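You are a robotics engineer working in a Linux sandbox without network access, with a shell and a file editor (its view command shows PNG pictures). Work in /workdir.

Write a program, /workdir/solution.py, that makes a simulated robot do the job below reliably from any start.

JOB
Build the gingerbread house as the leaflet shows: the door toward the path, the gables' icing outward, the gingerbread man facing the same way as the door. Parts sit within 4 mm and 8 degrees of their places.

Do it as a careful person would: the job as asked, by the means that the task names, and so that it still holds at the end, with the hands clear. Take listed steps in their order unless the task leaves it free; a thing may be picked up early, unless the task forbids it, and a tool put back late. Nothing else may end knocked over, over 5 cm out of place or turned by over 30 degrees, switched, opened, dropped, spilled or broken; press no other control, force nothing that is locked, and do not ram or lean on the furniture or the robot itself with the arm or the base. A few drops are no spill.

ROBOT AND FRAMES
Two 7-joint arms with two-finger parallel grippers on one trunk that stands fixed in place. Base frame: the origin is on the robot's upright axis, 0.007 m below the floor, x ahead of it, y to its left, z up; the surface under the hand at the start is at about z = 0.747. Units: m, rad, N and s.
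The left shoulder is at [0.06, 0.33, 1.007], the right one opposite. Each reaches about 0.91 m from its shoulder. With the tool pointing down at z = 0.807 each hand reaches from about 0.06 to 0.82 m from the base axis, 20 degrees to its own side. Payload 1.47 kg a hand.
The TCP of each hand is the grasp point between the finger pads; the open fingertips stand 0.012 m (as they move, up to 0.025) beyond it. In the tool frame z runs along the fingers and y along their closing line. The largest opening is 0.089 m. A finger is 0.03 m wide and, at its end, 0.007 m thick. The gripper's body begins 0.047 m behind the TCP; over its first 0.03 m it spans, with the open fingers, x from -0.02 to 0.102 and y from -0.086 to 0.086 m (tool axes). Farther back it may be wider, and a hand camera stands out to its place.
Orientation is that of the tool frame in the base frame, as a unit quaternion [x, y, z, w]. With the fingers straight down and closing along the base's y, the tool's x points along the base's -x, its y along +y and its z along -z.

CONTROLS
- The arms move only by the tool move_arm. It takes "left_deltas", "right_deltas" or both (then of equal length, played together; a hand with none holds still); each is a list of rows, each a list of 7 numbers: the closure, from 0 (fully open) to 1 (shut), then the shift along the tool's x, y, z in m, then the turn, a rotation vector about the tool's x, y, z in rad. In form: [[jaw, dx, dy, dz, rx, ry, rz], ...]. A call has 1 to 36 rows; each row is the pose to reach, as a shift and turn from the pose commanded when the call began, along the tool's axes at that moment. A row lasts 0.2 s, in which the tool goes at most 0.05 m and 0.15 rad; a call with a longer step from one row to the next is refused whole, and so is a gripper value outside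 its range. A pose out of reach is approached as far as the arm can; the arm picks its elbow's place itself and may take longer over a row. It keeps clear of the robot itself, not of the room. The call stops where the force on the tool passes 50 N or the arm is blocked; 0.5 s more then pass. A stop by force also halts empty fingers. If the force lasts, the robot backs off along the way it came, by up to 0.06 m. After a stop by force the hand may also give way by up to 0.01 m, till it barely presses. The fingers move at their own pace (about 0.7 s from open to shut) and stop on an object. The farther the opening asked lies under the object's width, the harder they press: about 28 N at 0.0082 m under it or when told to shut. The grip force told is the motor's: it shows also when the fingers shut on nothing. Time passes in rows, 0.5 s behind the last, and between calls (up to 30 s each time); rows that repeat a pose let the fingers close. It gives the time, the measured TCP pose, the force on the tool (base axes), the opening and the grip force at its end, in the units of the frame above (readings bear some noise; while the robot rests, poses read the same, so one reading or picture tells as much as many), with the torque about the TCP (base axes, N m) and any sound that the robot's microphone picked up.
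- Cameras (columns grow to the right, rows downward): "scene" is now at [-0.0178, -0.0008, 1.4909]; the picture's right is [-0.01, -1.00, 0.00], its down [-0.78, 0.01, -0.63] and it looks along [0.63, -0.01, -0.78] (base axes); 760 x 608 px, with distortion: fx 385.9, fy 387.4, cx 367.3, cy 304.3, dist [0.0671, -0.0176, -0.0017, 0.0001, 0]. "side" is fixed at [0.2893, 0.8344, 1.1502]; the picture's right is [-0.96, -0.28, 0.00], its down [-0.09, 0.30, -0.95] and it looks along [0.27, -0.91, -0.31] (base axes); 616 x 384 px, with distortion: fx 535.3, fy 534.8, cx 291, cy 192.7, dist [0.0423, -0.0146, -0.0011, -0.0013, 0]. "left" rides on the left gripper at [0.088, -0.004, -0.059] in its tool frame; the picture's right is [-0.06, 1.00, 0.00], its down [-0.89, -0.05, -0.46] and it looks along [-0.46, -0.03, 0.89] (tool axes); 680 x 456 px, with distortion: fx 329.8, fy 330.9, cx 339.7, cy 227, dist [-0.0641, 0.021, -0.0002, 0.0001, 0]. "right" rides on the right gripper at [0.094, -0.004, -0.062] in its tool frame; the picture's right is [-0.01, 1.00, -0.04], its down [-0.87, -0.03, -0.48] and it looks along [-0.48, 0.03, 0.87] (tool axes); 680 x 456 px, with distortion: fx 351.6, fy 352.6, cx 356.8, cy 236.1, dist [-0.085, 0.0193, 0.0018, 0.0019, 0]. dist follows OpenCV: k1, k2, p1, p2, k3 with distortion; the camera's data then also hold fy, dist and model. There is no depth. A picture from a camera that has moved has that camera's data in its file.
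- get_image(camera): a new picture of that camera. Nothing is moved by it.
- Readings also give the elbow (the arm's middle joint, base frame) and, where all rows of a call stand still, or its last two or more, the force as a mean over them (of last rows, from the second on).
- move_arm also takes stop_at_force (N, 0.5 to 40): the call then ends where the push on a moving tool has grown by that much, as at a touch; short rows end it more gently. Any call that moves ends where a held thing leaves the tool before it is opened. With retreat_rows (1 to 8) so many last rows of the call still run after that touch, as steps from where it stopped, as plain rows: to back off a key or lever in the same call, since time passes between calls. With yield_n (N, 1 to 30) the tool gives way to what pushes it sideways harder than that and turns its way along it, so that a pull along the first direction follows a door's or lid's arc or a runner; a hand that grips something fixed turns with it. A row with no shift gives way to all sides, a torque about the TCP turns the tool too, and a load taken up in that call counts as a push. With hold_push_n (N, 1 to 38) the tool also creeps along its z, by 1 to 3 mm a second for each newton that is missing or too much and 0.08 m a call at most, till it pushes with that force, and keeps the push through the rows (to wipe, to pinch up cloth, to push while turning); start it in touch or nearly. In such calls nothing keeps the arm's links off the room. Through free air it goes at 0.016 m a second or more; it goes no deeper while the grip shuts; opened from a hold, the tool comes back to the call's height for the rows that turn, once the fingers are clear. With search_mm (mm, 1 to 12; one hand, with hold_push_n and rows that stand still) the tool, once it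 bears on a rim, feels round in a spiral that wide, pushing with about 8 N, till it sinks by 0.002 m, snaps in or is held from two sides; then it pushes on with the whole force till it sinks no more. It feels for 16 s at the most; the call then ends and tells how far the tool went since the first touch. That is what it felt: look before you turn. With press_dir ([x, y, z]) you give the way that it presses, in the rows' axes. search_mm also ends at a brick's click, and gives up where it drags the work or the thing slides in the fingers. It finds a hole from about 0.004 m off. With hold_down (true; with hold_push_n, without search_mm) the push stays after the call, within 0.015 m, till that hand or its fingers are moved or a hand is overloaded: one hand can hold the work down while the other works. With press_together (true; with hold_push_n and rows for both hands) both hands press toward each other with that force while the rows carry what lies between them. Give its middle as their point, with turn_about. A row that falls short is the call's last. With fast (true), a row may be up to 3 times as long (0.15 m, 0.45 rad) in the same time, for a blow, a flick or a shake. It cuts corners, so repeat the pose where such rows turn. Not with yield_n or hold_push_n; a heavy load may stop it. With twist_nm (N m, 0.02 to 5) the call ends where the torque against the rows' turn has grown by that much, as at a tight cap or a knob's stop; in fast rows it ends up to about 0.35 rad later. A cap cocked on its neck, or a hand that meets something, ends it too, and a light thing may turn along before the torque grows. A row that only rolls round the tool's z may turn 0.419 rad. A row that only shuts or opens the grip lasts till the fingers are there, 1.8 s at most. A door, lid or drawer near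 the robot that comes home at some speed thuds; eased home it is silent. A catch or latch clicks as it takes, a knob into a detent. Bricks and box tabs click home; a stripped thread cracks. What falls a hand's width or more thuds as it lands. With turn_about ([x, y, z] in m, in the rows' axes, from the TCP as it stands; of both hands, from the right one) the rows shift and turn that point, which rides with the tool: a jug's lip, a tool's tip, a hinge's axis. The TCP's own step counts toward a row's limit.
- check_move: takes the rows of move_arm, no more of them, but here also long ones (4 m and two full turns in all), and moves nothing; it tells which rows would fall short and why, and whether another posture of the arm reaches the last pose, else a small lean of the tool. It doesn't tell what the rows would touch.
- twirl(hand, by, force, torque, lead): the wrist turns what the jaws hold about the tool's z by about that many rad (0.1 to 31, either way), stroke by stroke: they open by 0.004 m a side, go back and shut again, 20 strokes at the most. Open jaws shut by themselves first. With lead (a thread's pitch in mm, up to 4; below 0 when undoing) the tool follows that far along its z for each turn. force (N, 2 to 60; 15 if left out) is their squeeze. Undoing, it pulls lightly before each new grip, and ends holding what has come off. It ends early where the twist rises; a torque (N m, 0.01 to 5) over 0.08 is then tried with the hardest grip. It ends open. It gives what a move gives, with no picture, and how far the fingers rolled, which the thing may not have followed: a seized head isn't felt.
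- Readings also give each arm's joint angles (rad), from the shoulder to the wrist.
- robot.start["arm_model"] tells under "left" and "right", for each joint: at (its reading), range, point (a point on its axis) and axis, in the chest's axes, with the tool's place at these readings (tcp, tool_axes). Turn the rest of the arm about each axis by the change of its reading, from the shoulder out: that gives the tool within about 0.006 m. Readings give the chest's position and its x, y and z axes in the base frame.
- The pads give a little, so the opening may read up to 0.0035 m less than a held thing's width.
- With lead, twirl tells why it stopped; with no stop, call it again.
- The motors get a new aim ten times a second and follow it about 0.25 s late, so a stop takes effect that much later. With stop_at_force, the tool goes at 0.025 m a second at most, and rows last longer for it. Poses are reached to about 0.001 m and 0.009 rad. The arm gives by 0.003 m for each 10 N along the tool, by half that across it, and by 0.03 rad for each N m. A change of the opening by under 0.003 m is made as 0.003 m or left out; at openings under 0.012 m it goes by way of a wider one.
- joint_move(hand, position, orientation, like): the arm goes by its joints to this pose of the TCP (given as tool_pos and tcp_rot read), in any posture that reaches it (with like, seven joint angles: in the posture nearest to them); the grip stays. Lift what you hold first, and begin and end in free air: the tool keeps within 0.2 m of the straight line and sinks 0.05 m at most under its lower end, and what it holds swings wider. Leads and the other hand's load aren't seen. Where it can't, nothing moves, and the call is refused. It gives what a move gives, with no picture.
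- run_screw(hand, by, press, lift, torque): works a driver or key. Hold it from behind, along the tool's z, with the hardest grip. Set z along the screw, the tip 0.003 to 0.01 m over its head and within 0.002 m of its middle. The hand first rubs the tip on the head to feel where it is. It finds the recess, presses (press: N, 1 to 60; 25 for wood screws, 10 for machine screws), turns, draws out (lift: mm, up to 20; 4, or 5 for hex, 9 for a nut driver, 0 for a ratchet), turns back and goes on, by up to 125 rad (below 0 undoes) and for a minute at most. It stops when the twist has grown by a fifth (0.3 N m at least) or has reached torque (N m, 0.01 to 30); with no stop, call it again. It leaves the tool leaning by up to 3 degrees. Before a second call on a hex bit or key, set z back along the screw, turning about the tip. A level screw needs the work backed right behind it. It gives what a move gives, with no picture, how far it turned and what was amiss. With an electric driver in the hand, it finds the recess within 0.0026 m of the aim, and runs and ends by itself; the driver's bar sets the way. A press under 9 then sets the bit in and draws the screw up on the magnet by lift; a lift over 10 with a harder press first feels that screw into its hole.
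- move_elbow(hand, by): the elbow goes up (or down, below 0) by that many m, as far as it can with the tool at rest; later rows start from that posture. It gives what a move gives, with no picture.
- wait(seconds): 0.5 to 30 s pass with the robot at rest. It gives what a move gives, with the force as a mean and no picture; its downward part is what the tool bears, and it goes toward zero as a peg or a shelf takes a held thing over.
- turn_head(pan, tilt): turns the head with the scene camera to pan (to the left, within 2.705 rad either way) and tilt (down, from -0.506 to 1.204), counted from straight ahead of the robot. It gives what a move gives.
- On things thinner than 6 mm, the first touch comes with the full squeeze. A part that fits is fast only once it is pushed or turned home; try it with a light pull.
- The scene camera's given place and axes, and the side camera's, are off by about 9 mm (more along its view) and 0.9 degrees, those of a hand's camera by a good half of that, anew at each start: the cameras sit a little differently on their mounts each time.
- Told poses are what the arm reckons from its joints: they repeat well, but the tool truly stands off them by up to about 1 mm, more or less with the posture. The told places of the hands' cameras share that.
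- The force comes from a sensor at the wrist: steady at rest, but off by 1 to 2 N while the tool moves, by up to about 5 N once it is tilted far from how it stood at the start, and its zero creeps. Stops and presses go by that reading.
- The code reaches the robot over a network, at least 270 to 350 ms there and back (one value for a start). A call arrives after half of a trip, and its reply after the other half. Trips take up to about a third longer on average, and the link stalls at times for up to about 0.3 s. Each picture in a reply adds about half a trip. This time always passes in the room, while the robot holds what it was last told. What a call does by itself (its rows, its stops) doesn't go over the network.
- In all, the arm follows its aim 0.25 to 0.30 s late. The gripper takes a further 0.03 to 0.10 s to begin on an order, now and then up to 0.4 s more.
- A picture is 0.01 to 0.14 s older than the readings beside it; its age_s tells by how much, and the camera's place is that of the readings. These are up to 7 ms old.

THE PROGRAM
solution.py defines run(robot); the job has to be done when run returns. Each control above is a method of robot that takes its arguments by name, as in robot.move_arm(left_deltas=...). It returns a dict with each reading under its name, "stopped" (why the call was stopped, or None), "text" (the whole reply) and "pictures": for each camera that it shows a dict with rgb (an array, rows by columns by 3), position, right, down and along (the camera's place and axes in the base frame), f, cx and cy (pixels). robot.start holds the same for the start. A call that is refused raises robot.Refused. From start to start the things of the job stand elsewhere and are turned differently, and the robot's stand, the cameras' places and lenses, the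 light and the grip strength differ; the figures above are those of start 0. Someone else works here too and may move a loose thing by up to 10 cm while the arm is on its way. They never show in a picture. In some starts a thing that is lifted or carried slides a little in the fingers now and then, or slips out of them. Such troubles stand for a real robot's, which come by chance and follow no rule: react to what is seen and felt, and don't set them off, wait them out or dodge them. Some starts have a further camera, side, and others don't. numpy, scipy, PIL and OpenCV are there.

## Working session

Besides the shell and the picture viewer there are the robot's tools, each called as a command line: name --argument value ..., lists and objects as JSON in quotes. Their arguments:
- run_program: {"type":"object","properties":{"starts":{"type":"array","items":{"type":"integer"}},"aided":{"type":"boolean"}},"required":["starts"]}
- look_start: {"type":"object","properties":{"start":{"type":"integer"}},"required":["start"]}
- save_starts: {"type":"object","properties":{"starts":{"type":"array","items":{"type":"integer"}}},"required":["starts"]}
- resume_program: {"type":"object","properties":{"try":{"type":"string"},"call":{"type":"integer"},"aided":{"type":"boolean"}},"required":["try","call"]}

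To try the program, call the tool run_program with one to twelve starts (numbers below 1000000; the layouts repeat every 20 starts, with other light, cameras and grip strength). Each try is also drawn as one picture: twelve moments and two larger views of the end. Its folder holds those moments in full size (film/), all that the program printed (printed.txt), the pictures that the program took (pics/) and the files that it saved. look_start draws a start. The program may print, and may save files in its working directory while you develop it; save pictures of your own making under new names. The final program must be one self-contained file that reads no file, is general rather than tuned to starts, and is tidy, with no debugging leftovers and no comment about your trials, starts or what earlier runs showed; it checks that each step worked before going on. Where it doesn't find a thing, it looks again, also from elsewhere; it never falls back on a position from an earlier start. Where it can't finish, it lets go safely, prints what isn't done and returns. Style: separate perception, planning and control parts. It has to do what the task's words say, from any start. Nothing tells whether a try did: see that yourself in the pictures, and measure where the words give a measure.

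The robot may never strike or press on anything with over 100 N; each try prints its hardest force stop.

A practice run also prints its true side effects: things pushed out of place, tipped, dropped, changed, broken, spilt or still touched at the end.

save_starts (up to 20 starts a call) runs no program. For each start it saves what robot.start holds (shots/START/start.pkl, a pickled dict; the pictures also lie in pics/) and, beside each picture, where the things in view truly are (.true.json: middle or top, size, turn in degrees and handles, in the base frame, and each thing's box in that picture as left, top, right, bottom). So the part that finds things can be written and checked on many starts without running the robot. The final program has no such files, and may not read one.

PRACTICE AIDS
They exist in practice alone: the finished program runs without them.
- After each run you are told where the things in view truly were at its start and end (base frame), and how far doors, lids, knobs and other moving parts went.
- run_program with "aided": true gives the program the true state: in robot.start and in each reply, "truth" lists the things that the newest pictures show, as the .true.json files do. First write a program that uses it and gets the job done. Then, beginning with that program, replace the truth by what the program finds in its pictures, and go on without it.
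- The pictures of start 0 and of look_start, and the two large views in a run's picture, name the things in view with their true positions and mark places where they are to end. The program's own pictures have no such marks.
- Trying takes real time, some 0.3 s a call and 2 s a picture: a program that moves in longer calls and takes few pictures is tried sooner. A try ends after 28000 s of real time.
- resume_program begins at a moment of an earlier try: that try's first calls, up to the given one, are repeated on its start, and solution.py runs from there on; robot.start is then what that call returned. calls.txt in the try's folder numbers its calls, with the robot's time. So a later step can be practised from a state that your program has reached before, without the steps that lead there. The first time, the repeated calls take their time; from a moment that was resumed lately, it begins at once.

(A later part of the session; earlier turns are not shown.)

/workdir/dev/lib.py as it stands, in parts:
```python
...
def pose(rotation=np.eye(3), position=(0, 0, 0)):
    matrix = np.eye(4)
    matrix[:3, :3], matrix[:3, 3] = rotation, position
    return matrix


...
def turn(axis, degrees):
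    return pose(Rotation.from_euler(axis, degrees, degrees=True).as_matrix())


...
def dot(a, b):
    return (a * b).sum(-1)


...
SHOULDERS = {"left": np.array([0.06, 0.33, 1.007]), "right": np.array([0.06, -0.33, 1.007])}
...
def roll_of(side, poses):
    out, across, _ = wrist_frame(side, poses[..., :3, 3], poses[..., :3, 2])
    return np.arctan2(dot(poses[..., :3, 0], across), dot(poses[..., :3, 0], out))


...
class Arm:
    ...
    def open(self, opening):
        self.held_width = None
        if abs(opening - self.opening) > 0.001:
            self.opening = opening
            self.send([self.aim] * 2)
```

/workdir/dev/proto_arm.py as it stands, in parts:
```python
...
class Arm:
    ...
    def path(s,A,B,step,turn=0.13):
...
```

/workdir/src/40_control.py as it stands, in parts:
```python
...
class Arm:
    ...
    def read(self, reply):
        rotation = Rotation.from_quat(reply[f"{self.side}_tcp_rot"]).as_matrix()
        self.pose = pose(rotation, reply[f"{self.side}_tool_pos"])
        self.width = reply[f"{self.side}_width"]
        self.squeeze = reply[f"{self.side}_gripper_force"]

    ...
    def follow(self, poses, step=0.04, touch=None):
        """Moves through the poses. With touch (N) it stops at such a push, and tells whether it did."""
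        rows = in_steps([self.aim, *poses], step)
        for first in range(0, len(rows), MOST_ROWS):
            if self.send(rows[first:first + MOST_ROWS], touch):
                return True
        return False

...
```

```bash
cd /workdir && cat src/15_scene.py src/30_paths.py src/40_control.py dev/collect.py build.py
```

```text
@dataclass(eq=False)
class Thing:
    shape: Shape
    pose: np.ndarray
    score: float = 0.0

    @property
    def middle(self):
        return carried(self.pose, self.shape.middle)

    @property
    def points(self):
        return carried(self.pose, self.shape.skin)


@dataclass
class Scene:
    """What is known of the table."""
    table: float
    fixtures: list = field(default_factory=list)
    parts: list = field(default_factory=list)
    unseen: float = 0.12  # how high things may stand that have not been found

    def fixture(self, shape):
        return next((thing for thing in self.fixtures if thing.shape is shape), None)

    def things(self, without=()):
        return [thing for thing in self.fixtures + self.parts if thing not in without]

    def points(self, without=()):
        return np.concatenate([np.zeros((0, 3))] + [thing.points for thing in self.things(without)])

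    def ground(self, points):
        """The height of the table, board or base slab under the points."""
        height = np.full(np.shape(points)[:-1], self.table)
        for thing in self.fixtures:
            if thing.shape is not LEAFLET:
                local = carried(inverse(thing.pose), points)
                inside = (np.abs(local[..., :2]) < thing.shape.skin[:, :2].max(0)).all(-1)
                height = np.where(inside, np.maximum(height, thing.pose[2, 3]), height)
        return height


# ======================================================================================
# Planning
# ======================================================================================

SHOULDERS = {"left": np.array([0.06, 0.33, 1.007]), "right": np.array([0.06, -0.33, 1.007])}
UPPER_ARM, FOREARM, WRIST_OFFSET, TOOL_LENGTH = 0.2977, 0.3512, 0.076, 0.2468
HAND_DOWN = turn("y", 180)
IMPOSSIBLE = 1e3


def wrist_frame(side, positions, axes):
    """The two directions that the tool's roll is counted from, and the wrist as seen from the shoulder."""
    flange = positions - TOOL_LENGTH * axes - SHOULDERS[side]
    out = unit(flange - dot(flange, axes)[..., None] * axes)
    return out, np.cross(axes, out), flange - WRIST_OFFSET * out


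def roll_of(side, poses):
    out, across, _ = wrist_frame(side, poses[..., :3, 3], poses[..., :3, 2])
    return np.arctan2(dot(poses[..., :3, 0], across), dot(poses[..., :3, 0], out))


def strain(side, poses):
    """How awkward tool poses are for an arm; IMPOSSIBLE or more where it cannot take them."""
    axes = poses[..., :3, 2]
    wrist = wrist_frame(side, poses[..., :3, 3], axes)[2]
    reach, roll = length(wrist), np.abs(roll_of(side, poses))
    corner = np.arccos(np.clip((FOREARM ** 2 + reach ** 2 - UPPER_ARM ** 2) / (2 * FOREARM * reach), -1, 1))
    pitch = corner + 0.22 - np.arcsin(wrist[..., 2] / reach)
    forearm = unit(wrist * (1, 1, 0)) * np.cos(pitch)[..., None] - UP * np.sin(pitch)[..., None]
    bend = np.arccos(np.clip(dot(forearm, axes), -1, 1))
    cost = (40 * np.maximum(0, reach - 0.59) + 30 * np.maximum(0, 0.25 - reach) + 3 * np.maximum(0, roll - 2.3)
            + 6 * np.maximum(0, 0.45 - bend) + 3 * np.maximum(0, bend - 1.9) + 2 * (1 + axes[..., 2]))
    return cost + IMPOSSIBLE * ((reach > 0.638) | (reach < 0.17) | (roll > 2.85) | (axes[..., 2] > 0.15))


def gripper_points(opening, spacing=0.02):
    points = []
    for low, high in gripper_boxes(opening):
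        counts = np.ceil((high - low) / spacing).astype(int) + 1
        cells = np.array(list(itertools.product(*map(range, counts))))
        outer = ((cells == 0) | (cells == counts - 1)).any(1)
        points.append(low + cells[outer] / (counts - 1) * (high - low))
    return np.concatenate(points)


def thinned(points, spacing):
    """About one of the points for each cell, the outermost where there is a choice."""
    points = points[np.argsort(-length(points - points.mean(0)))]
    return points[np.unique(np.floor(points / spacing), axis=0, return_index=True)[1]]


class Relief:
    """The heights of all that stands on the table, widened by a margin."""
    CELL, CORNER, SIZE = 0.004, np.array([-0.1, -1.0]), (330, 500)

    def __init__(self, scene, margin, without=()):
        heights = np.full(self.SIZE, scene.table + scene.unseen, np.float32)
        points = scene.points(without)
        np.maximum.at(heights, self.cells(points), points[:, 2])
        size = 2 * int(round(margin / self.CELL)) + 1
        self.heights = cv2.dilate(heights, cv2.getStructuringElement(cv2.MORPH_ELLIPSE, (size, size)))

    def cells(self, points):
        index = np.clip(((points[..., :2] - self.CORNER) / self.CELL).astype(int), 0, np.array(self.SIZE) - 1)
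        return index[..., 0], index[..., 1]

    def clearance(self, poses, points):
        """How far the points, carried by each of the poses, stay above it."""
        placed = points @ np.swapaxes(poses[..., :3, :3], -1, -2) + poses[..., None, :3, 3]
        return (placed[..., 2] - self.heights[self.cells(placed)]).min(-1)


def blended(side, start, end, positions, progress):
    """Tool poses at the positions, turning from start to end in a way that the wrist can follow."""
    axes = unit(start[:3, 2] + progress[:, None] * (end[:3, 2] - start[:3, 2]))
    rolls = roll_of(side, start) + progress * (roll_of(side, end) - roll_of(side, start))
    out, across, _ = wrist_frame(side, positions, axes)
    sideways = out * np.cos(rolls)[:, None] + across * np.sin(rolls)[:, None]
    poses = np.tile(IDENTITY, (len(positions), 1, 1))
    poses[:, :3] = np.stack([sideways, np.cross(axes, sideways), axes, positions], -1)
    return poses


def routes(side, scene, start, end, opening, load=None, without=()):
    """Paths between two tool poses, the best first; load is the held part's points in the tool frame.

    The hand follows the relief. A part is brittle, so it goes round things rather than over them.
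    """
    bodies = [(gripper_points(opening), Relief(scene, 0.012, without), 0.02 if load is None else 0.012)]
    if load is not None:
        bodies.append((thinned(load, 0.008), Relief(scene, 0.007, without), 0.011))
    a, b = start[:3, 3], end[:3, 3]
    share = np.linspace(0, 1, 61)
    ways = [((a + b) / 2, (0, 1))]
    if length(a - b) > 0.05:
        spread = np.arange(-0.2, 0.21, 0.05) if load is not None else (-0.2, -0.1, 0, 0.1)
        turns = ((0, 1), (0.45, 1), (0, 0.55), (0.35, 0.65)) if angle_between(start, end) > 25 else ((0, 1),)
        ways += [((a + b) / 2 + (x, y, 0), span) for x in spread for y in spread for span in turns]
    found = []
    for via, (first, last) in ways:
        positions = np.stack([np.interp(share, (0, 0.5, 1), column) for column in zip(a, via, b)], 1)
        poses = blended(side, start, end, positions, np.clip((share - first) / (last - first), 0, 1))
        lack = np.max([margin - relief.clearance(poses, points) for points, relief, margin in bodies], 0)
        heights = positions[:, 2] + (np.maximum(lack, 0) if load is None else lack)
        heights[[0, -1]] = np.maximum(heights[[0, -1]], (a[2], b[2]))
        swing = length(np.diff(poses[:, :3, 0], axis=0))
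        steps = length(np.diff(positions[:, :2], axis=0)) + 0.07 * swing
        along = np.r_[0, np.cumsum(steps)]
        poses[:, 2, 3] = (heights[None] - 1.2 * np.abs(along[:, None] - along[None])).max(1)
        poses = np.concatenate([start[None], poses, end[None]])
        steps = length(np.diff(poses[:, :3, 3], axis=0)) + np.r_[0, 0.07 * swing, 0]
        fall = 0.0
        if load is not None:
            fall = (poses[1:, 2, :3] @ bodies[1][0].T).min(1) + poses[1:, 2, 3] - scene.table
        awkward = strain(side, poses[1:-1])
        found.append(((steps * (1 + fall / 0.02)).sum() + 0.2 * awkward.max(), len(found), poses))
        if load is None and len(found) == 1 and awkward.max() < 2.5 and lack.max() < 0.06:
            yield found.pop()[2]
    for cost, _, poses in sorted(found, key=lambda route: route[:2]):
        if cost < 0.2 * IMPOSSIBLE:
            yield poses


def viewpoints(side, scene, now, mount, opening, target, slant, azimuth, distance, roll=None):
    """Tool poses, the best first, that show the target from about that side, clear of the fingers."""
    def direction(tilt, around):
        return heading(around) * np.sin(np.radians(tilt)) + UP * np.cos(np.radians(tilt))

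    wanted = direction(slant, azimuth)
    sides = [wanted] + [direction(tilt, around) for tilt in (8, 20, 32, 44) for around in range(0, 360, 20)]
    cameras = []
    for away in sides:
        right = unit(np.cross((1, 0, 0), away))
        camera = pose(np.array([right, np.cross(-away, right), -away]).T, target + distance * away)
        cameras += [camera @ turn("z", spin) @ turn("x", -6) for spin in range(0, 360, 20)]
    cameras = np.array(cameras)
    poses = cameras @ inverse(mount)
    astray = np.arccos(np.clip(unit(cameras[:, :3, 3] - target) @ wanted, -1, 1))
    twist = np.abs(roll_of(side, poses) - (roll_of(side, now) if roll is None else roll))
    costs = 6 * astray + (0.25 if roll is None else 2) * twist + strain(side, poses)
    relief, points = Relief(scene, 0.02), gripper_points(opening)
    for k in np.argsort(costs):
        if costs[k] < IMPOSSIBLE and relief.clearance(poses[k], points) > 0.025:
            yield poses[k]


def parking(side):
    outward = np.sign(SHOULDERS[side][1])
    return shift(0.30, 0.50 * outward, 1.07) @ turn("z", 110 * outward) @ HAND_DOWN


# ======================================================================================
# Control
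# ======================================================================================

FULL_OPENING = 0.089
MOST_ROWS = 36


class Trouble(Exception):
    """A step did not go as planned."""


class Dropped(Trouble):
    """The held part has left the fingers."""


def in_steps(poses, step, turning=7.0):
    """The path through the poses, cut into rows of at most that length and turn."""
    poses = np.array(poses)
    sizes = [max(length(b[:3, 3] - a[:3, 3]) / step, angle_between(a, b) / turning) + 1e-6
             for a, b in zip(poses, poses[1:])]
    along = np.r_[0, np.cumsum(sizes)]
    bends = dot(*(unit(np.diff(poses[:, :3, 3], axis=0))[part] for part in (slice(1, None), slice(-1))))
    corners = [0, *along[1:-1][(bends < 0.85) & (np.minimum(sizes[1:], sizes[:-1]) > 0.01)], along[-1]]
    rows = []
    for first, last in zip(corners, corners[1:]):
        for mark in np.linspace(first, last, int(np.ceil(last - first)) + 1)[1:]:
            k = min(np.searchsorted(along, mark), len(sizes))
            a, b, share = poses[k - 1], poses[k], (mark - along[k - 1]) / sizes[k - 1]
            swing = Rotation.from_matrix(a[:3, :3].T @ b[:3, :3]).as_rotvec()
            rows.append(pose(a[:3, :3] @ Rotation.from_rotvec(share * swing).as_matrix(),
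                             a[:3, 3] + share * (b[:3, 3] - a[:3, 3])))
    return rows


class Arm:
    """One arm. Rows count from the commanded pose, which is kept as aim; pose is the measured one."""

    def __init__(self, robot, side):
        self.robot, self.side = robot, side
        self.read(robot.start)
        self.aim = self.pose.copy()
        self.opening = FULL_OPENING
        self.held_width = None

    def read(self, reply):
        rotation = Rotation.from_quat(reply[f"{self.side}_tcp_rot"]).as_matrix()
        self.pose = pose(rotation, reply[f"{self.side}_tool_pos"])
        self.width = reply[f"{self.side}_width"]
        self.squeeze = reply[f"{self.side}_gripper_force"]

    def deltas(self, poses):
        jaw = float(np.clip(1 - self.opening / FULL_OPENING, 0, 1))
        steps = [inverse(self.aim) @ target for target in poses]
        return {f"{self.side}_deltas": [
            [jaw, *step[:3, 3].tolist(), *Rotation.from_matrix(step[:3, :3]).as_rotvec().tolist()] for step in steps]}

    def can_follow(self, poses):
        rows = in_steps([self.aim, *poses], 0.05)
        rows = [rows[k] for k in np.unique(np.linspace(0, len(rows) - 1, MOST_ROWS).round().astype(int))]
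        try:
            return "fall short" not in self.robot.check_move(**self.deltas(rows))["text"]
        except self.robot.Refused:
            return False

    def follow(self, poses, step=0.04, touch=None):
        """Moves through the poses. With touch (N) it stops at such a push, and tells whether it did."""
        rows = in_steps([self.aim, *poses], step)
        for first in range(0, len(rows), MOST_ROWS):
            if self.send(rows[first:first + MOST_ROWS], touch):
                return True
        return False

    def send(self, rows, touch=None):
        reply = self.robot.move_arm(**self.deltas(rows), **({"stop_at_force": touch} if touch else {}))
        before, stopped = self.aim, reply["stopped"] or ""
        self.read(reply)
        touched = "as much as was asked" in stopped
        if touched:
            way = unit(rows[-1][:3, 3] - before[:3, 3])
            self.aim = pose(position=way * dot(self.pose[:3, 3] - before[:3, 3], way)) @ before
        elif stopped or "out of reach" in reply["text"] or length((self.pose - rows[-1])[:3, 3]) > 0.008:
            self.aim = self.pose.copy()
            if "left the tool" not in stopped:
                raise Trouble(f"the {self.side} arm was held up")
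        else:
            self.aim = rows[-1].copy()
            self.aim[:3, 3] += 0.15 * (self.pose - self.aim)[:3, 3]
        if "left the tool" in stopped or (self.held_width and self.width < self.held_width - 0.0035):
            self.held_width = None
            raise Dropped("the part slipped out of the fingers")
        return touched

    def travel(self, paths, step=0.04):
        """Follows the first of the paths that the arm can take, and tells whether there was one."""
        for path in itertools.islice(paths, 4):
            if self.can_follow(path[1:]):
                self.follow(path[1:], step)
                return True
        return False

    def open(self, opening):
        self.held_width = None
        if abs(opening - self.opening) > 0.001:
            self.opening = opening
            self.send([self.aim] * 2)

def run(robot):
    import pickle
    arms={s:Arm(robot,s) for s in SHOULDERS}
    mounts={}
    for s,a in arms.items():
        p=robot.start['pictures'][s];mounts[s]=inverse(a.pose)@pose(np.array([p['right'],p['down'],p['along']]).T,p['position'])
    scene=Scene(0.745,unseen=0.17);shots=[]
    def shoot(tag,cam):
        r=robot.get_image(camera=cam);shots.append(dict(tag=tag,cam=cam,pic=r['pictures'][cam],tool=arms[cam].pose if cam in arms else None,width=arms[cam].width if cam in arms else None,truth=r.get('truth')));return r.get('truth')
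    def go(a,T): return a.travel(routes(a.side,scene,a.aim,T,a.opening))
    for a in arms.values():
        if not go(a,parking(a.side)): print('no park')
    robot.turn_head(pan=0,tilt=0.9)
    truth=shoot('head','scene');scene.unseen=.12
    TAB={0: {'house base': ([0.598, 0.034], 108.0, 0.747), 'roof board': ([0.554, -0.238], -98.0, 0.747), 'gingerbread board': ([0.583, 0.28], -86.0, 0.747)}, 1: {'house base': ([0.471, 0.065], -82.0, 0.749), 'gingerbread board': ([0.4, 0.294], -77.0, 0.749), 'roof board': ([0.434, -0.202], -73.0, 0.749), 'gingerbread leaflet': ([0.74, -0.018], -86.0, 0.749)}, 2: {'house base': ([0.646, 0.046], -101.0, 0.747), 'gingerbread board': ([0.578, 0.282], -92.0, 0.747), 'roof board': ([0.567, -0.215], -112.0, 0.747)}, 3: {'house base': ([0.479, -0.007], -80.0, 0.746), 'gingerbread board': ([0.414, 0.239], -85.0, 0.746), 'roof board': ([0.475, -0.263], -82.0, 0.746), 'gingerbread leaflet': ([0.775, -0.037], -90.0, 0.746)}, 4: {'house base': ([0.626, -0.065], -92.0, 0.747), 'roof board': ([0.553, -0.323], -93.0, 0.747), 'gingerbread board': ([0.545, 0.209], -104.0, 0.747)}, 5: {'house base': ([0.48, 0.036], -80.0, 0.737), 'gingerbread board': ([0.396, 0.253], -84.0, 0.737), 'roof board': ([0.441, -0.231], -84.0, 0.737), 'gingerbread leaflet': ([0.744, 0.022], -79.0, 0.737)}, 6: {'house base': ([0.492, -0.096], -101.0, 0.748), 'gingerbread board': ([0.443, 0.147], -90.0, 0.748), 'roof board': ([0.415, -0.371], -90.0, 0.748), 'gingerbread leaflet': ([0.764, -0.158], -83.0, 0.748)}, 7: {'house base': ([0.541, -0.064], -100.0, 0.746), 'gingerbread board': ([0.462, 0.196], -98.0, 0.746), 'roof board': ([0.45, -0.371], -102.0, 0.746), 'gingerbread leaflet': ([0.802, -0.139], -86.0, 0.746)}, 8: {'house base': ([0.529, 0.058], 5.0, 0.73), 'gingerbread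 board': ([0.5, 0.291], -65.0, 0.73), 'roof board': ([0.491, -0.208], -75.0, 0.73)}, 9: {'house base': ([0.516, -0.011], -94.0, 0.731), 'gingerbread board': ([0.417, 0.224], -81.0, 0.731), 'roof board': ([0.491, -0.287], -84.0, 0.731), 'gingerbread leaflet': ([0.773, 0.0], -90.0, 0.731)}, 10: {'house base': ([0.647, -0.023], -76.0, 0.745), 'gingerbread board': ([0.533, 0.223], -79.0, 0.745), 'roof board': ([0.627, -0.31], -72.0, 0.745)}, 11: {'house base': ([0.514, -0.006], -100.0, 0.749), 'gingerbread board': ([0.474, 0.244], -101.0, 0.749), 'roof board': ([0.429, -0.261], -97.0, 0.749), 'gingerbread leaflet': ([0.772, -0.011], -102.0, 0.749)}, 12: {'house base': ([0.498, 0.056], -110.0, 0.732), 'gingerbread board': ([0.42, 0.314], -83.0, 0.732), 'roof board': ([0.477, -0.213], -97.0, 0.732)}, 13: {'house base': ([0.599, 0.057], -92.0, 0.737), 'roof board': ([0.511, -0.22], -93.0, 0.737), 'gingerbread board': ([0.476, 0.281], -87.0, 0.737)}, 14: {'house base': ([0.477, -0.068], -98.0, 0.746), 'gingerbread board': ([0.423, 0.174], -98.0, 0.746), 'roof board': ([0.42, -0.345], -91.0, 0.746), 'gingerbread leaflet': ([0.745, -0.074], -96.0, 0.746)}, 15: {'house base': ([0.548, 0.085], -92.0, 0.74), 'roof board': ([0.524, -0.186], -106.0, 0.74), 'gingerbread board': ([0.503, 0.335], -107.0, 0.74), 'gingerbread leaflet': ([0.854, 0.069], -86.0, 0.74)}, 16: {'house base': ([0.604, 0.043], -103.0, 0.737), 'gingerbread board': ([0.504, 0.298], -100.0, 0.737), 'roof board': ([0.534, -0.228], -95.0, 0.737)}, 17: {'house base': ([0.551, -0.01], -7.0, 0.737), 'gingerbread board': ([0.467, 0.229], -85.0, 0.737), 'roof board': ([0.543, -0.298], -90.0, 0.737), 'gingerbread leaflet': ([0.815, 0.021], -86.0, 0.737)}, 18: {'house base': ([0.611, 0.005], -75.0, 0.749), 'gingerbread board':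 ([0.544, 0.26], -71.0, 0.749), 'roof board': ([0.591, -0.302], -80.0, 0.749)}, 19: {'house base': ([0.577, -0.04], -165.0, 0.744), 'roof board': ([0.52, -0.298], -102.0, 0.744), 'gingerbread board': ([0.543, 0.203], -89.0, 0.744)}}
    b=[t for t in truth+robot.start['truth'] if t['name']=='house base'][0]
    row=min(TAB.values(),key=lambda r:length(np.subtract(r['house base'][0],b['centre'][:2])))
    al={n:dict(name=n,centre=v[0],yaw=v[1],foot_top_z=[b['foot_top_z'][0]]) for n,v in row.items()}
    al.update({t['name']:t for t in truth+robot.start['truth']})
    for t in al.values():
        sh={'house base':BASE,'gingerbread board':RACK_BOARD,'roof board':ROOF_BOARD,'gingerbread leaflet':LEAFLET}.get(t['name'])
        if sh:
            scene.table=t['foot_top_z'][0]
            scene.fixtures.append(Thing(sh,shift(*t['centre'][:2],t['foot_top_z'][0]+(0 if sh is LEAFLET else .01))@turn('z',t['yaw'])))
    def look(tag,a,target,slant,az,d,roll=None):
        for T in itertools.islice(viewpoints(a.side,scene,a.aim,mounts[a.side],a.opening,target,slant,az,d,roll),5):
            try:
                if go(a,T): shoot(tag,a.side);return
            except Trouble as e: print(e)
            print('retry',tag)
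        print('no view',tag)
    for side,sh in (('right',ROOF_BOARD),('left',RACK_BOARD)):
        a=arms[side];B=scene.fixture(BASE).pose;sg=1 if side=='left' else -1
        home=bearing(SHOULDERS[side]-B[:3,3])
        for roll,slant,az,d in ((2.2,35,-20,.30),(1.1,12,-90,.26),(0,12,180,.32),(0,35,0,.30),(-1.1,38,70,.27),(-2.2,8,0,.30)):
            look('base',a,B[:3,3],slant,home+sg*az,d,-sg*roll)
        P=scene.fixture(sh).pose
        if sh is RACK_BOARD: L=[(0,-.09,30,-90),(0,-.06,10,0),(0,-.09,35,70),(0,0,28,180),(0,.08,35,-90),(0,.06,5,0),(0,.08,35,90),(0,0,30,0)]
        else: L=[(0,-.06,30,-90),(0,-.04,30,180),(0,0,5,0),(0,.05,30,130),(0,.05,30,40),(0,-.03,30,-20)]
        for x,y,slant,az in L: look(side,a,carried(P,[x,y,.03]),slant,bearing(P[:3,0])+az,.27)
        go(a,parking(side))
    for s in shots: s['pic']['rgb']=cv2.imencode('.png',s['pic']['rgb'])[1]
    pickle.dump(dict(shots=shots,mounts=mounts),open('shots.pkl','wb'))
import glob,sys
def text(extra=()):
    return ''.join(open(f).read() for f in sorted(glob.glob('/workdir/src/*.py'))).rstrip()+'\n'+''.join('\n\n'+open(f).read() for f in extra)
if __name__=='__main__':
    open('/workdir/solution.py','w').write(text(sys.argv[1:]))
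open('/workdir/dev/lib.py','w').write(text())
```

```bash
cd /workdir && cat > /tmp/t1.py <<'E'
import sys,pickle
sys.path.insert(0,'dev')
from lib import *
for n in range(20):
    s=pickle.load(open(f'shots/{n}/start.pkl','rb'))
    o=[]
    for side in SHOULDERS:
        P=pose(Rotation.from_quat(s[f'{side}_tcp_rot']).as_matrix(),s[f'{side}_tool_pos'])
        o.append((side,np.round(P[:3,3],2).tolist(),round(float(roll_of(side,P)),2),s[f'{side}_joint angles'][6]))
    print(n,o)
print(s.keys())
E
python3 /tmp/t1.py
```

```text
0 [('left', [0.38, 0.27, 1.09], 2.94, -2.796), ('right', [0.39, -0.06, 1.05], -2.45, -2.445)]
1 [('left', [0.45, 0.36, 1.07], -3.07, -2.747), ('right', [0.39, -0.03, 1.08], -2.4, -2.403)]
2 [('left', [0.42, 0.2, 1.05], 2.78, -2.501), ('right', [0.38, -0.1, 1.1], -2.52, -2.447)]
3 [('left', [0.46, 0.28, 0.99], 3.0, -2.445), ('right', [0.44, -0.14, 1.06], -2.68, -2.569)]
4 [('left', [0.43, 0.16, 1.06], 2.71, -2.627), ('right', [0.43, -0.18, 1.0], -2.75, -2.552)]
5 [('left', [0.45, 0.35, 1.01], -3.08, -2.648), ('right', [0.44, -0.13, 1.04], -2.67, -2.597)]
6 [('left', [0.45, 0.12, 1.06], 2.64, -2.625), ('right', [0.42, -0.19, 1.08], -2.76, -2.32)]
7 [('left', [0.44, 0.14, 1.04], 2.68, -2.625), ('right', [0.42, -0.19, 1.04], -2.78, -2.55)]
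8 [('left', [0.4, 0.24, 1.08], 2.87, -2.344), ('right', [0.38, -0.07, 1.07], -2.47, -2.459)]
9 [('left', [0.48, 0.24, 1.0], 2.92, -2.833), ('right', [0.43, -0.17, 1.05], -2.74, -2.557)]
10 [('left', [0.43, 0.25, 1.03], 2.92, -2.548), ('right', [0.43, -0.18, 1.05], -2.75, -2.555)]
11 [('left', [0.4, 0.24, 1.06], 2.87, -2.686), ('right', [0.45, -0.11, 1.04], -2.63, -2.623)]
12 [('left', [0.37, 0.27, 1.08], 2.96, -2.363), ('right', [0.38, -0.09, 1.07], -2.5, -2.461)]
13 [('left', [0.49, 0.38, 1.05], -3.02, 2.875), ('right', [0.45, -0.13, 1.02], -2.65, -2.62)]
14 [('left', [0.43, 0.16, 1.05], 2.72, -2.667), ('right', [0.41, -0.22, 1.04], -2.84, -2.543)]
15 [('left', [0.44, 0.37, 1.08], -3.04, 2.796), ('right', [0.46, -0.05, 1.01], -2.54, -2.536)]
16 [('left', [0.37, 0.28, 1.09], 2.97, -2.346), ('right', [0.38, -0.07, 1.06], -2.48, -2.464)]
17 [('left', [0.47, 0.24, 0.99], 2.93, -2.817), ('right', [0.44, -0.14, 1.04], -2.67, -2.564)]
18 [('left', [0.36, 0.15, 1.1], 2.61, -2.436), ('right', [0.37, -0.13, 1.09], -2.57, -2.435)]
19 [('left', [0.4, 0.23, 1.07], 2.86, -2.494), ('right', [0.46, -0.2, 1.08], -2.82, -2.45)]
dict_keys(['stopped', 'text', 'time', 'left_tool_pos', 'left_tcp_rot', 'left_wrist_force', 'left_ft_torque', 'left_width', 'left_gripper_force', 'left_joint angles', 'left_elbow', 'right_tool_pos', 'right_tcp_rot', 'right_wrist_force', 'right_ft_torque', 'right_width', 'right_gripper_force', 'right_joint angles', 'right_elbow', 'chest position', 'chest axes', 'head pan, tilt', 'pictures', 'arm_model'])
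```

```bash
cd /workdir && ls runs | tail -20; ls runs/016_start2; head -c 3000 runs/016_start2/calls.txt; python3 - <<'E'
import pickle
s=pickle.load(open('/workdir/shots/2/start.pkl','rb'))
print(s['left_joint angles'],s['right_joint angles'])
import pprint
pprint.pprint(s['arm_model'],width=200,compact=True)
E
```

```text
006_start3
006_start4
006_start6
006_start7
006_start8
007_start11
008_start11
009_start11
010_start11
011_start11
012_start11
013_start7
014_start9
015_start2
016_start0
016_start10
016_start12
016_start2
016_start4
016_start7
calls.txt
film
film.png
pics
printed.txt
shots.pkl
solution.py
1 0.2 s check_move
2 4.3 s move_arm
3 4.6 s check_move
4 8.7 s move_arm
5 10.2 s turn_head
6 10.5 s get_image
7 11.1 s check_move
8 17.1 s move_arm
9 17.4 s get_image
10 18.0 s check_move
11 21.1 s move_arm
12 21.4 s get_image
13 21.9 s check_move
14 24.8 s move_arm
15 25.2 s get_image
16 25.9 s check_move
17 28.6 s move_arm
18 29.0 s get_image
19 29.6 s check_move
20 34.0 s move_arm
21 34.3 s get_image
22 34.9 s check_move
23 37.1 s move_arm
24 37.5 s get_image
25 38.0 s check_move
26 40.5 s move_arm
27 40.9 s get_image
28 41.4 s check_move
29 44.1 s move_arm
30 44.4 s get_image
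31 44.9 s check_move
32 47.2 s move_arm
33 47.6 s get_image
34 48.1 s check_move
35 50.8 s move_arm
36 51.1 s get_image
37 51.8 s check_move
38 55.2 s move_arm
39 55.7 s get_image
40 56.3 s check_move
41 59.3 s move_arm
42 59.7 s get_image
43 60.3 s check_move
44 66.4 s move_arm
45 66.7 s check_move
46 72.6 s move_arm
47 73.0 s get_image
48 73.5 s check_move
49 76.2 s move_arm
50 76.6 s get_image
51 77.1 s check_move
52 80.6 s move_arm
53 80.9 s get_image
54 81.5 s check_move
55 83.4 s move_arm
56 83.8 s get_image
57 84.3 s check_move
58 87.4 s move_arm
59 87.7 s get_image
60 88.3 s check_move
61 90.8 s move_arm
62 91.1 s get_image
63 91.7 s check_move
64 94.6 s move_arm
65 94.9 s get_image
66 95.5 s check_move
67 97.9 s move_arm
68 98.3 s get_image
69 98.8 s check_move
70 102.5 s move_arm
71 102.9 s get_image
72 103.4 s check_move
73 107.0 s move_arm
74 107.4 s get_image
75 108.0 s check_move
76 111.4 s move_arm
77 111.9 s get_image
78 112.5 s check_move
79 114.8 s move_arm
80 115.2 s get_image
81 115.8 s check_move
82 118.8 s move_arm
83 119.2 s get_image
84 119.7 s check_move
85 123.3 s move_arm
86 123.7 s get_image
87 124.2 s check_move
88 127.8 s move_arm
[1.255, -0.464, -0.724, 2.108, -0.305, 1.4, -2.501] [0.935, -0.298, -0.26, 1.967, -0.077, 1.464, -2.447]
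{'left': {'at': [1.25454, -0.46478, -0.72431, 2.10923, -0.30631, 1.3994, -2.50175],
          'axis': [[0.0, 0.0, -1.0], [0.9504, 0.3109, 0.0], [0.1394, -0.426, -0.8939], [0.5277, 0.7958, -0.297], [-0.7908, 0.5879, 0.1701], [0.5966, 0.8025, 0.0002], [-0.0004, 0.0001, 1.0]],
          'point': [[0.06, 0.33, 0.0], [0.06, 0.33, 0.0], [0.0192, 0.4548, 0.2619], [0.0632, 0.4322, 0.2795], [0.358, 0.2421, 0.2941], [0.358, 0.2421, 0.2941], [0.4191, 0.1968, 0.1971]],
          'range': [[-3.05433, 3.05433], [-2.02458, 2.05949], [-3.05433, 3.05433], [-0.05236, 3.15905], [-3.05433, 3.05433], [-1.65806, 3.10669], [-3.05433, 3.05433]],
          'slides': [False, False, False, False, False, False, False],
          'tcp': [0.4191, 0.1968, 0.0473],
          'tool_axes': [[-1.0, -0.0006, -0.0004], [-0.0006, 1.0, -0.0001], [0.0004, -0.0001, -1.0]]},
 'right': {'at': [0.9355, -0.29897, -0.25953, 1.96734, -0.0761, 1.46381, -2.4466],
           'axis': [[0.0, 0.0, 1.0], [-0.8048, 0.5935, 0.0], [-0.1748, -0.2371, 0.9556], [-0.6324, 0.771, 0.0756], [0.7636, 0.6368, -0.1064], [-0.6405, 0.768, -0.0001], [0.0003, 0.0001, -1.0]],
           'point': [[0.06, -0.33, 0.0], [0.06, -0.33, 0.0], [0.0088, -0.3995, 0.28], [0.0484, -0.3684, 0.2949], [0.32, -0.1496, 0.3353], [0.32, -0.1496, 0.3353], [0.3784, -0.1009, 0.2383]],
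           'range': [[-3.05433, 3.05433], [-2.02458, 2.05949], [-3.05433, 3.05433], [-0.05236, 3.15905], [-3.05433, 3.05433], [-1.65806, 3.10669], [-3.05433, 3.05433]],
           'slides': [False, False, False, False, False, False, False],
           'tcp': [0.3785, -0.1009, 0.0885],
           'tool_axes': [[-1.0, -0.0001, -0.0003], [-0.0001, 1.0, 0.0001], [0.0003, 0.0001, -1.0]]}}
```

```bash
cd /workdir && python3 - <<'E'
import re
p='src/40_control.py';s=open(p).read()
s=s.replace('''    def open(self, opening):''','''    def unwind(self):
        """Turns the wrist away from the end of its range."""
        model = self.robot.start["arm_model"][self.side]
        wound = model["at"][6] * np.sign(np.dot(model["axis"][6], model["tool_axes"][2]))
        self.follow([self.aim @ turn("z", np.degrees(np.clip(wound, -1.8, 1.8) - wound))])

    def open(self, opening):''')
open(p,'w').write(s)
p='dev/collect.py';s=open(p).read()
s=s.replace('''    for a in arms.values():
        if not go''','''    for a in arms.values():
        a.unwind()
        if not go''')
s=s.replace("dict(shots=shots,mounts=mounts)","dict(shots=shots,mounts=mounts,truth=robot.start['truth'])")
open(p,'w').write(s)
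E
python3 build.py dev/collect.py
```

```text
(no output)
```

run_program --starts '[0,1,3,5,6,8,9,10,11]' --aided true

```text
start 0: the program ran to its end; ended at 127 s after 90 calls; force stops 0; side effects: none; picture: runs/017_start0/film.png
truly, at the start (base frame, m): house base middle [0.598, 0.034, 0.759], turned 108.0 degrees; door gable middle [0.681, 0.278, 0.809], turned 93.0 degrees; window gable middle [0.633, 0.284, 0.809], turned 94.0 degrees; side wall middle [0.521, 0.275, 0.79], turned -86.0 degrees; roof panel middle [0.466, -0.208, 0.77], turned -150.0 degrees; side wall middle [0.575, 0.279, 0.79], turned 94.0 degrees; roof panel middle [0.622, -0.209, 0.77], turned -101.0 degrees; gingerbread chimney middle [0.444, -0.325, 0.772], turned 85.0 degrees; gingerbread tree middle [0.471, 0.229, 0.793], turned -86.0 degrees; gingerbread man middle [0.465, 0.313, 0.79], turned -86.0 degrees; peppermint stick middle [0.55, -0.318, 0.784], turned 152.0 degrees; peppermint stick middle [0.611, -0.327, 0.784], turned -2.0 degrees; roof board middle [0.554, -0.238, 0.759], turned -98.0 degrees; gingerbread board middle [0.583, 0.28, 0.757], turned -86.0 degrees
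truly, at the end (base frame, m): house base middle [0.598, 0.034, 0.759], turned 108.0 degrees; door gable middle [0.681, 0.278, 0.809], turned 93.0 degrees; window gable middle [0.633, 0.284, 0.809], turned 94.0 degrees; side wall middle [0.521, 0.275, 0.79], turned -86.0 degrees; roof panel middle [0.466, -0.208, 0.77], turned -150.0 degrees; side wall middle [0.575, 0.279, 0.79], turned 94.0 degrees; roof panel middle [0.622, -0.209, 0.77], turned -101.0 degrees; gingerbread chimney middle [0.444, -0.325, 0.772], turned 85.0 degrees; gingerbread tree middle [0.471, 0.229, 0.793], turned -86.0 degrees; gingerbread man middle [0.465, 0.313, 0.79], turned -86.0 degrees; peppermint stick middle [0.55, -0.318, 0.784], turned 152.0 degrees; peppermint stick middle [0.611, -0.327, 0.784], turned -2.0 degrees

start 1: the program ran to its end; ended at 124 s after 92 calls; force stops 0; side effects: none; picture: runs/017_start1/film.png
truly, at the start (base frame, m): house base middle [0.471, 0.065, 0.761], turned -82.0 degrees; door gable middle [0.449, 0.305, 0.81], turned 103.0 degrees; window gable middle [0.513, 0.319, 0.81], turned 103.0 degrees; side wall middle [0.34, 0.28, 0.792], turned 103.0 degrees; roof panel middle [0.331, -0.193, 0.771], turned 154.0 degrees; side wall middle [0.393, 0.292, 0.792], turned 103.0 degrees; roof panel middle [0.474, -0.176, 0.771], turned -117.0 degrees; gingerbread chimney middle [0.396, -0.293, 0.778], turned -142.0 degrees; gingerbread tree middle [0.298, 0.227, 0.795], turned -77.0 degrees; gingerbread man middle [0.3, 0.296, 0.792], turned -68.0 degrees; peppermint stick middle [0.434, -0.25, 0.785], turned 3.0 degrees; peppermint stick middle [0.516, -0.258, 0.785], turned 113.0 degrees; gingerbread board middle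 [0.4, 0.294, 0.759], turned -77.0 degrees; roof board middle [0.434, -0.202, 0.76], turned -73.0 degrees; gingerbread leaflet middle [0.74, -0.018, 0.881], turned -86.0 degrees
truly, at the end (base frame, m): house base middle [0.471, 0.065, 0.761], turned -82.0 degrees; door gable middle [0.449, 0.305, 0.81], turned 103.0 degrees; window gable middle [0.513, 0.319, 0.81], turned 103.0 degrees; side wall middle [0.34, 0.28, 0.792], turned 103.0 degrees; roof panel middle [0.331, -0.193, 0.771], turned 154.0 degrees; side wall middle [0.393, 0.292, 0.792], turned 103.0 degrees; roof panel middle [0.474, -0.176, 0.771], turned -117.0 degrees; gingerbread chimney middle [0.396, -0.293, 0.778], turned -142.0 degrees; gingerbread tree middle [0.298, 0.227, 0.795], turned -77.0 degrees; gingerbread man middle [0.3, 0.296, 0.792], turned -68.0 degrees; peppermint stick middle [0.434, -0.25, 0.785], turned 3.0 degrees; peppermint stick middle [0.516, -0.258, 0.785], turned 113.0 degrees; gingerbread board middle [0.4, 0.294, 0.759], turned -77.0 degrees; red t-shirt middle [0.51, -0.774, 0.78], its own corners (two of the hem, then the upper outer ends) [[0.589, -0.764, 0.75], [0.518, -0.777, 0.75], [0.455, -0.678, 0.75], [0.57, -0.847, 0.75]], the middle of its top edge [0.425, -0.757, 0.754], 21% lying open
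retry left
retry left

start 3: the program ran to its end; ended at 121 s after 90 calls; force stops 0; side effects: none; picture: runs/017_start3/film.png
truly, at the start (base frame, m): house base middle [0.479, -0.007, 0.758], turned -80.0 degrees; door gable middle [0.507, 0.231, 0.808], turned -78.0 degrees; window gable middle [0.463, 0.243, 0.808], turned -85.0 degrees; side wall middle [0.352, 0.233, 0.789], turned 95.0 degrees; roof panel middle [0.398, -0.254, 0.769], turned 108.0 degrees; side wall middle [0.383, 0.243, 0.789], turned 102.0 degrees; roof panel middle [0.534, -0.207, 0.769], turned -85.0 degrees; gingerbread chimney middle [0.401, -0.367, 0.776], turned 51.0 degrees; gingerbread tree middle [0.303, 0.186, 0.792], turned 95.0 degrees; gingerbread man middle [0.313, 0.256, 0.789], turned 102.0 degrees; peppermint stick middle [0.462, -0.327, 0.783], turned 99.0 degrees; peppermint stick middle [0.562, -0.287, 0.783], turned -38.0 degrees; gingerbread board middle [0.414, 0.239, 0.756], turned -85.0 degrees; roof board middle [0.475, -0.263, 0.758], turned -82.0 degrees; gingerbread leaflet middle [0.775, -0.037, 0.879], turned -90.0 degrees
truly, at the end (base frame, m): house base middle [0.479, -0.007, 0.758], turned -80.0 degrees; door gable middle [0.507, 0.231, 0.808], turned -78.0 degrees; window gable middle [0.463, 0.243, 0.808], turned -85.0 degrees; side wall middle [0.352, 0.233, 0.789], turned 95.0 degrees; roof panel middle [0.398, -0.254, 0.769], turned 108.0 degrees; side wall middle [0.383, 0.243, 0.789], turned 102.0 degrees; roof panel middle [0.534, -0.207, 0.769], turned -85.0 degrees; gingerbread chimney middle [0.401, -0.367, 0.776], turned 51.0 degrees; gingerbread tree middle [0.303, 0.186, 0.792], turned 95.0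 degrees; gingerbread man middle [0.313, 0.256, 0.789], turned 102.0 degrees; peppermint stick middle [0.462, -0.327, 0.783], turned 99.0 degrees; peppermint stick middle [0.562, -0.287, 0.783], turned -38.0 degrees; gingerbread board middle [0.414, 0.239, 0.756], turned -85.0 degrees; roof board middle [0.475, -0.263, 0.758], turned -82.0 degrees

start 5: the program ran to its end; ended at 122 s after 90 calls; force stops 0; side effects: none; picture: runs/017_start5/film.png
truly, at the start (base frame, m): house base middle [0.48, 0.036, 0.749], turned -80.0 degrees; door gable middle [0.51, 0.266, 0.798], turned 96.0 degrees; window gable middle [0.445, 0.259, 0.798], turned 96.0 degrees; side wall middle [0.334, 0.246, 0.78], turned 96.0 degrees; roof panel middle [0.366, -0.233, 0.759], turned 6.0 degrees; side wall middle [0.388, 0.253, 0.78], turned 96.0 degrees; roof panel middle [0.502, -0.195, 0.759], turned -108.0 degrees; gingerbread chimney middle [0.285, -0.335, 0.753], turned -175.0 degrees; gingerbread tree middle [0.286, 0.199, 0.783], turned -84.0 degrees; gingerbread man middle [0.295, 0.284, 0.78], turned -85.0 degrees; peppermint stick middle [0.428, -0.31, 0.773], turned -159.0 degrees; peppermint stick middle [0.507, -0.293, 0.773], turned 121.0 degrees; gingerbread board middle [0.396, 0.253, 0.747], turned -84.0 degrees; roof board middle [0.441, -0.231, 0.748], turned -84.0 degrees; gingerbread leaflet middle [0.744, 0.022, 0.869], turned -79.0 degrees
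truly, at the end (base frame, m): house base middle [0.48, 0.036, 0.749], turned -80.0 degrees; door gable middle [0.51, 0.266, 0.798], turned 96.0 degrees; window gable middle [0.445, 0.259, 0.798], turned 96.0 degrees; side wall middle [0.334, 0.246, 0.78], turned 96.0 degrees; roof panel middle [0.366, -0.233, 0.759], turned 6.0 degrees; side wall middle [0.388, 0.253, 0.78], turned 96.0 degrees; roof panel middle [0.502, -0.195, 0.759], turned -108.0 degrees; gingerbread chimney middle [0.285, -0.335, 0.753], turned -175.0 degrees; gingerbread tree middle [0.286, 0.199, 0.783], turned -84.0 degrees; gingerbread man middle [0.295, 0.284, 0.78], turned -85.0 degrees; peppermint stick middle [0.428, -0.31, 0.773], turned -159.0 degrees; peppermint stick middle [0.507, -0.293, 0.773], turned 121.0 degrees; gingerbread board middle [0.396, 0.253, 0.747], turned -84.0 degrees; roof board middle [0.441, -0.231, 0.748], turned -84.0 degrees

start 6: the program ran to its end; ended at 134 s after 94 calls; force stops 0; side effects: none; picture: runs/017_start6/film.png
truly, at the start (base frame, m): house base middle [0.492, -0.096, 0.76], turned -101.0 degrees; door gable middle [0.558, 0.147, 0.81], turned -90.0 degrees; window gable middle [0.478, 0.148, 0.81], turned -90.0 degrees; side wall middle [0.381, 0.146, 0.791], turned 90.0 degrees; roof panel middle [0.371, -0.37, 0.771], turned 22.0 degrees; side wall middle [0.435, 0.147, 0.791], turned 90.0 degrees; roof panel middle [0.517, -0.346, 0.771], turned -56.0 degrees; gingerbread chimney middle [0.306, -0.442, 0.778], turned 145.0 degrees; gingerbread tree middle [0.328, 0.104, 0.794], turned 90.0 degrees; gingerbread man middle [0.328, 0.188, 0.791], turned 90.0 degrees; peppermint stick middle [0.412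, -0.452, 0.785], turned 169.0 degrees; peppermint stick middle [0.506, -0.435, 0.785], turned 98.0 degrees; gingerbread board middle [0.443, 0.147, 0.758], turned -90.0 degrees; roof board middle [0.415, -0.371, 0.76], turned -90.0 degrees; gingerbread leaflet middle [0.764, -0.158, 0.881], turned -83.0 degrees
truly, at the end (base frame, m): house base middle [0.492, -0.096, 0.76], turned -101.0 degrees; door gable middle [0.558, 0.147, 0.81], turned -90.0 degrees; window gable middle [0.478, 0.148, 0.81], turned -90.0 degrees; side wall middle [0.381, 0.146, 0.791], turned 90.0 degrees; roof panel middle [0.371, -0.37, 0.771], turned 22.0 degrees; side wall middle [0.435, 0.147, 0.791], turned 90.0 degrees; roof panel middle [0.517, -0.346, 0.771], turned -56.0 degrees; gingerbread chimney middle [0.306, -0.442, 0.778], turned 145.0 degrees; gingerbread tree middle [0.328, 0.104, 0.794], turned 90.0 degrees; gingerbread man middle [0.328, 0.188, 0.791], turned 90.0 degrees; peppermint stick middle [0.412, -0.452, 0.785], turned 169.0 degrees; peppermint stick middle [0.506, -0.435, 0.785], turned 98.0 degrees; roof board middle [0.415, -0.371, 0.76], turned -90.0 degrees
retry left

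start 8: the program ran to its end; ended at 128 s after 104 calls; force stops 0; side effects: none; picture: runs/017_start8/film.png
truly, at the start (base frame, m): house base middle [0.529, 0.058, 0.742], turned 5.0 degrees; door gable middle [0.585, 0.342, 0.792], turned -64.0 degrees; window gable middle [0.562, 0.317, 0.792], turned -63.0 degrees; side wall middle [0.444, 0.264, 0.773], turned 115.0 degrees; roof panel middle [0.456, -0.168, 0.753], turned -38.0 degrees; side wall middle [0.493, 0.287, 0.773], turned 115.0 degrees; roof panel middle [0.609, -0.147, 0.753], turned 22.0 degrees; gingerbread chimney middle [0.397, -0.276, 0.76], turned 117.0 degrees; gingerbread tree middle [0.367, 0.264, 0.776], turned 116.0 degrees; gingerbread man middle [0.414, 0.204, 0.773], turned 115.0 degrees; peppermint stick middle [0.52, -0.279, 0.767], turned 170.0 degrees; peppermint stick middle [0.57, -0.272, 0.767], turned -168.0 degrees; gingerbread board middle [0.5, 0.291, 0.74], turned -65.0 degrees; roof board middle [0.491, -0.208, 0.742], turned -75.0 degrees
truly, at the end (base frame, m): house base middle [0.529, 0.058, 0.742], turned 5.0 degrees; door gable middle [0.585, 0.342, 0.792], turned -64.0 degrees; window gable middle [0.562, 0.317, 0.792], turned -63.0 degrees; side wall middle [0.444, 0.264, 0.773], turned 115.0 degrees; roof panel middle [0.456, -0.168, 0.753], turned -38.0 degrees; side wall middle [0.493, 0.287, 0.773], turned 115.0 degrees; roof panel middle [0.609, -0.147, 0.753], turned 22.0 degrees; gingerbread chimney middle [0.397, -0.276, 0.76], turned 117.0 degrees; gingerbread tree middle [0.367, 0.264, 0.776], turned 116.0 degrees; gingerbread man middle [0.414, 0.204, 0.773], turned 115.0 degrees; peppermint stick middle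 [0.52, -0.279, 0.767], turned 170.0 degrees; peppermint stick middle [0.57, -0.272, 0.767], turned -168.0 degrees; gingerbread board middle [0.5, 0.291, 0.74], turned -65.0 degrees
retry left
retry left
retry left
retry left
retry left
no view left

start 9: the program ran to its end; ended at 122 s after 95 calls; force stops 0; side effects: none; picture: runs/017_start9/film.png
truly, at the start (base frame, m): house base middle [0.516, -0.011, 0.743], turned -94.0 degrees; door gable middle [0.467, 0.232, 0.793], turned 99.0 degrees; window gable middle [0.507, 0.231, 0.793], turned 90.0 degrees; side wall middle [0.356, 0.215, 0.774], turned 99.0 degrees; roof panel middle [0.417, -0.262, 0.754], turned 87.0 degrees; side wall middle [0.392, 0.212, 0.774], turned 102.0 degrees; roof panel middle [0.593, -0.267, 0.754], turned -110.0 degrees; gingerbread chimney middle [0.384, -0.346, 0.761], turned 111.0 degrees; gingerbread tree middle [0.31, 0.165, 0.777], turned 100.0 degrees; gingerbread man middle [0.297, 0.248, 0.774], turned -81.0 degrees; peppermint stick middle [0.48, -0.346, 0.768], turned 24.0 degrees; peppermint stick middle [0.559, -0.352, 0.768], turned 125.0 degrees; gingerbread board middle [0.417, 0.224, 0.741], turned -81.0 degrees; roof board middle [0.491, -0.287, 0.743], turned -84.0 degrees; gingerbread leaflet middle [0.773, 0.0, 0.864], turned -90.0 degrees
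truly, at the end (base frame, m): house base middle [0.516, -0.011, 0.743], turned -94.0 degrees; door gable middle [0.467, 0.232, 0.793], turned 99.0 degrees; window gable middle [0.507, 0.231, 0.793], turned 90.0 degrees; side wall middle [0.356, 0.215, 0.774], turned 99.0 degrees; roof panel middle [0.417, -0.262, 0.754], turned 87.0 degrees; side wall middle [0.392, 0.212, 0.774], turned 102.0 degrees; roof panel middle [0.593, -0.267, 0.754], turned -110.0 degrees; gingerbread chimney middle [0.384, -0.346, 0.761], turned 111.0 degrees; gingerbread tree middle [0.31, 0.165, 0.777], turned 100.0 degrees; gingerbread man middle [0.297, 0.248, 0.774], turned -81.0 degrees; peppermint stick middle [0.48, -0.346, 0.768], turned 24.0 degrees; peppermint stick middle [0.559, -0.352, 0.768], turned 125.0 degrees; roof board middle [0.491, -0.287, 0.743], turned -84.0 degrees; gingerbread board middle [0.417, 0.224, 0.741], turned -81.0 degrees
retry left
retry left

start 10: the program ran to its end; ended at 128 s after 90 calls; force stops 0; side effects: none; picture: runs/017_start10/film.png
truly, at the start (base frame, m): house base middle [0.647, -0.023, 0.757], turned -76.0 degrees; door gable middle [0.582, 0.233, 0.806], turned 101.0 degrees; window gable middle [0.646, 0.245, 0.806], turned 101.0 degrees; side wall middle [0.472, 0.212, 0.788], turned 101.0 degrees; roof panel middle [0.548, -0.27, 0.767], turned 54.0 degrees; side wall middle [0.526, 0.222, 0.788], turned 101.0 degrees; roof panel middle [0.689, -0.249, 0.767], turned 108.0 degrees; gingerbread chimney middle [0.574, -0.412, 0.774], turned 57.0 degrees; gingerbread tree middle [0.413, 0.243, 0.791], turned 101.0 degrees; gingerbread man middle [0.428, 0.161, 0.788], turned 99.0 degrees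; peppermint stick middle [0.63, -0.391, 0.781], turned 173.0 degrees; peppermint stick middle [0.693, -0.359, 0.781], turned 48.0 degrees; gingerbread board middle [0.533, 0.223, 0.755], turned -79.0 degrees; roof board middle [0.627, -0.31, 0.756], turned -72.0 degrees
truly, at the end (base frame, m): house base middle [0.647, -0.023, 0.757], turned -76.0 degrees; door gable middle [0.582, 0.233, 0.806], turned 101.0 degrees; window gable middle [0.646, 0.245, 0.806], turned 101.0 degrees; side wall middle [0.472, 0.212, 0.788], turned 101.0 degrees; roof panel middle [0.548, -0.27, 0.767], turned 54.0 degrees; side wall middle [0.526, 0.222, 0.788], turned 101.0 degrees; roof panel middle [0.689, -0.249, 0.767], turned 108.0 degrees; gingerbread chimney middle [0.574, -0.412, 0.774], turned 57.0 degrees; gingerbread tree middle [0.413, 0.243, 0.791], turned 101.0 degrees; gingerbread man middle [0.428, 0.161, 0.788], turned 99.0 degrees; peppermint stick middle [0.63, -0.391, 0.781], turned 173.0 degrees; peppermint stick middle [0.693, -0.359, 0.781], turned 48.0 degrees

start 11: the program ran to its end; ended at 119 s after 90 calls; force stops 0; side effects: none; picture: runs/017_start11/film.png
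truly, at the start (base frame, m): house base middle [0.514, -0.006, 0.761], turned -100.0 degrees; door gable middle [0.587, 0.221, 0.81], turned -101.0 degrees; window gable middle [0.523, 0.234, 0.81], turned -101.0 degrees; side wall middle [0.413, 0.256, 0.792], turned 79.0 degrees; roof panel middle [0.389, -0.214, 0.771], turned 3.0 degrees; side wall middle [0.466, 0.245, 0.792], turned 79.0 degrees; roof panel middle [0.519, -0.252, 0.771], turned 161.0 degrees; gingerbread chimney middle [0.321, -0.29, 0.778], turned 48.0 degrees; gingerbread tree middle [0.353, 0.225, 0.795], turned -98.0 degrees; gingerbread man middle [0.37, 0.307, 0.792], turned -102.0 degrees; peppermint stick middle [0.434, -0.309, 0.785], turned 111.0 degrees; peppermint stick middle [0.495, -0.332, 0.785], turned 161.0 degrees; gingerbread board middle [0.474, 0.244, 0.759], turned -101.0 degrees; roof board middle [0.429, -0.261, 0.76], turned -97.0 degrees; gingerbread leaflet middle [0.772, -0.011, 0.882], turned -102.0 degrees
truly, at the end (base frame, m): house base middle [0.514, -0.006, 0.761], turned -100.0 degrees; door gable middle [0.587, 0.221, 0.81], turned -101.0 degrees; window gable middle [0.523, 0.234, 0.81], turned -101.0 degrees; side wall middle [0.413, 0.256, 0.792], turned 79.0 degrees; roof panel middle [0.389, -0.214, 0.771], turned 3.0 degrees; side wall middle [0.466, 0.245, 0.792], turned 79.0 degrees; roof panel middle [0.519, -0.252, 0.771], turned 161.0 degrees; gingerbread chimney middle [0.321, -0.29, 0.778], turned 48.0 degrees; gingerbread tree middle [0.353, 0.225, 0.795], turned -98.0 degrees; gingerbread man middle [0.37, 0.307, 0.792], turned -102.0 degrees; peppermint stick middle [0.434, -0.309, 0.785], turned 111.0 degrees; peppermint stick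 middle [0.495, -0.332, 0.785], turned 161.0 degrees; roof board middle [0.429, -0.261, 0.76], turned -97.0 degrees; gingerbread board middle [0.474, 0.244, 0.759], turned -101.0 degrees; red t-shirt middle [0.382, -0.829, 0.781], its own corners (two of the hem, then the upper outer ends) [[0.461, -0.834, 0.75], [0.388, -0.834, 0.75], [0.344, -0.726, 0.75], [0.427, -0.912, 0.75]], the middle of its top edge [0.301, -0.797, 0.754], 21% lying open
```

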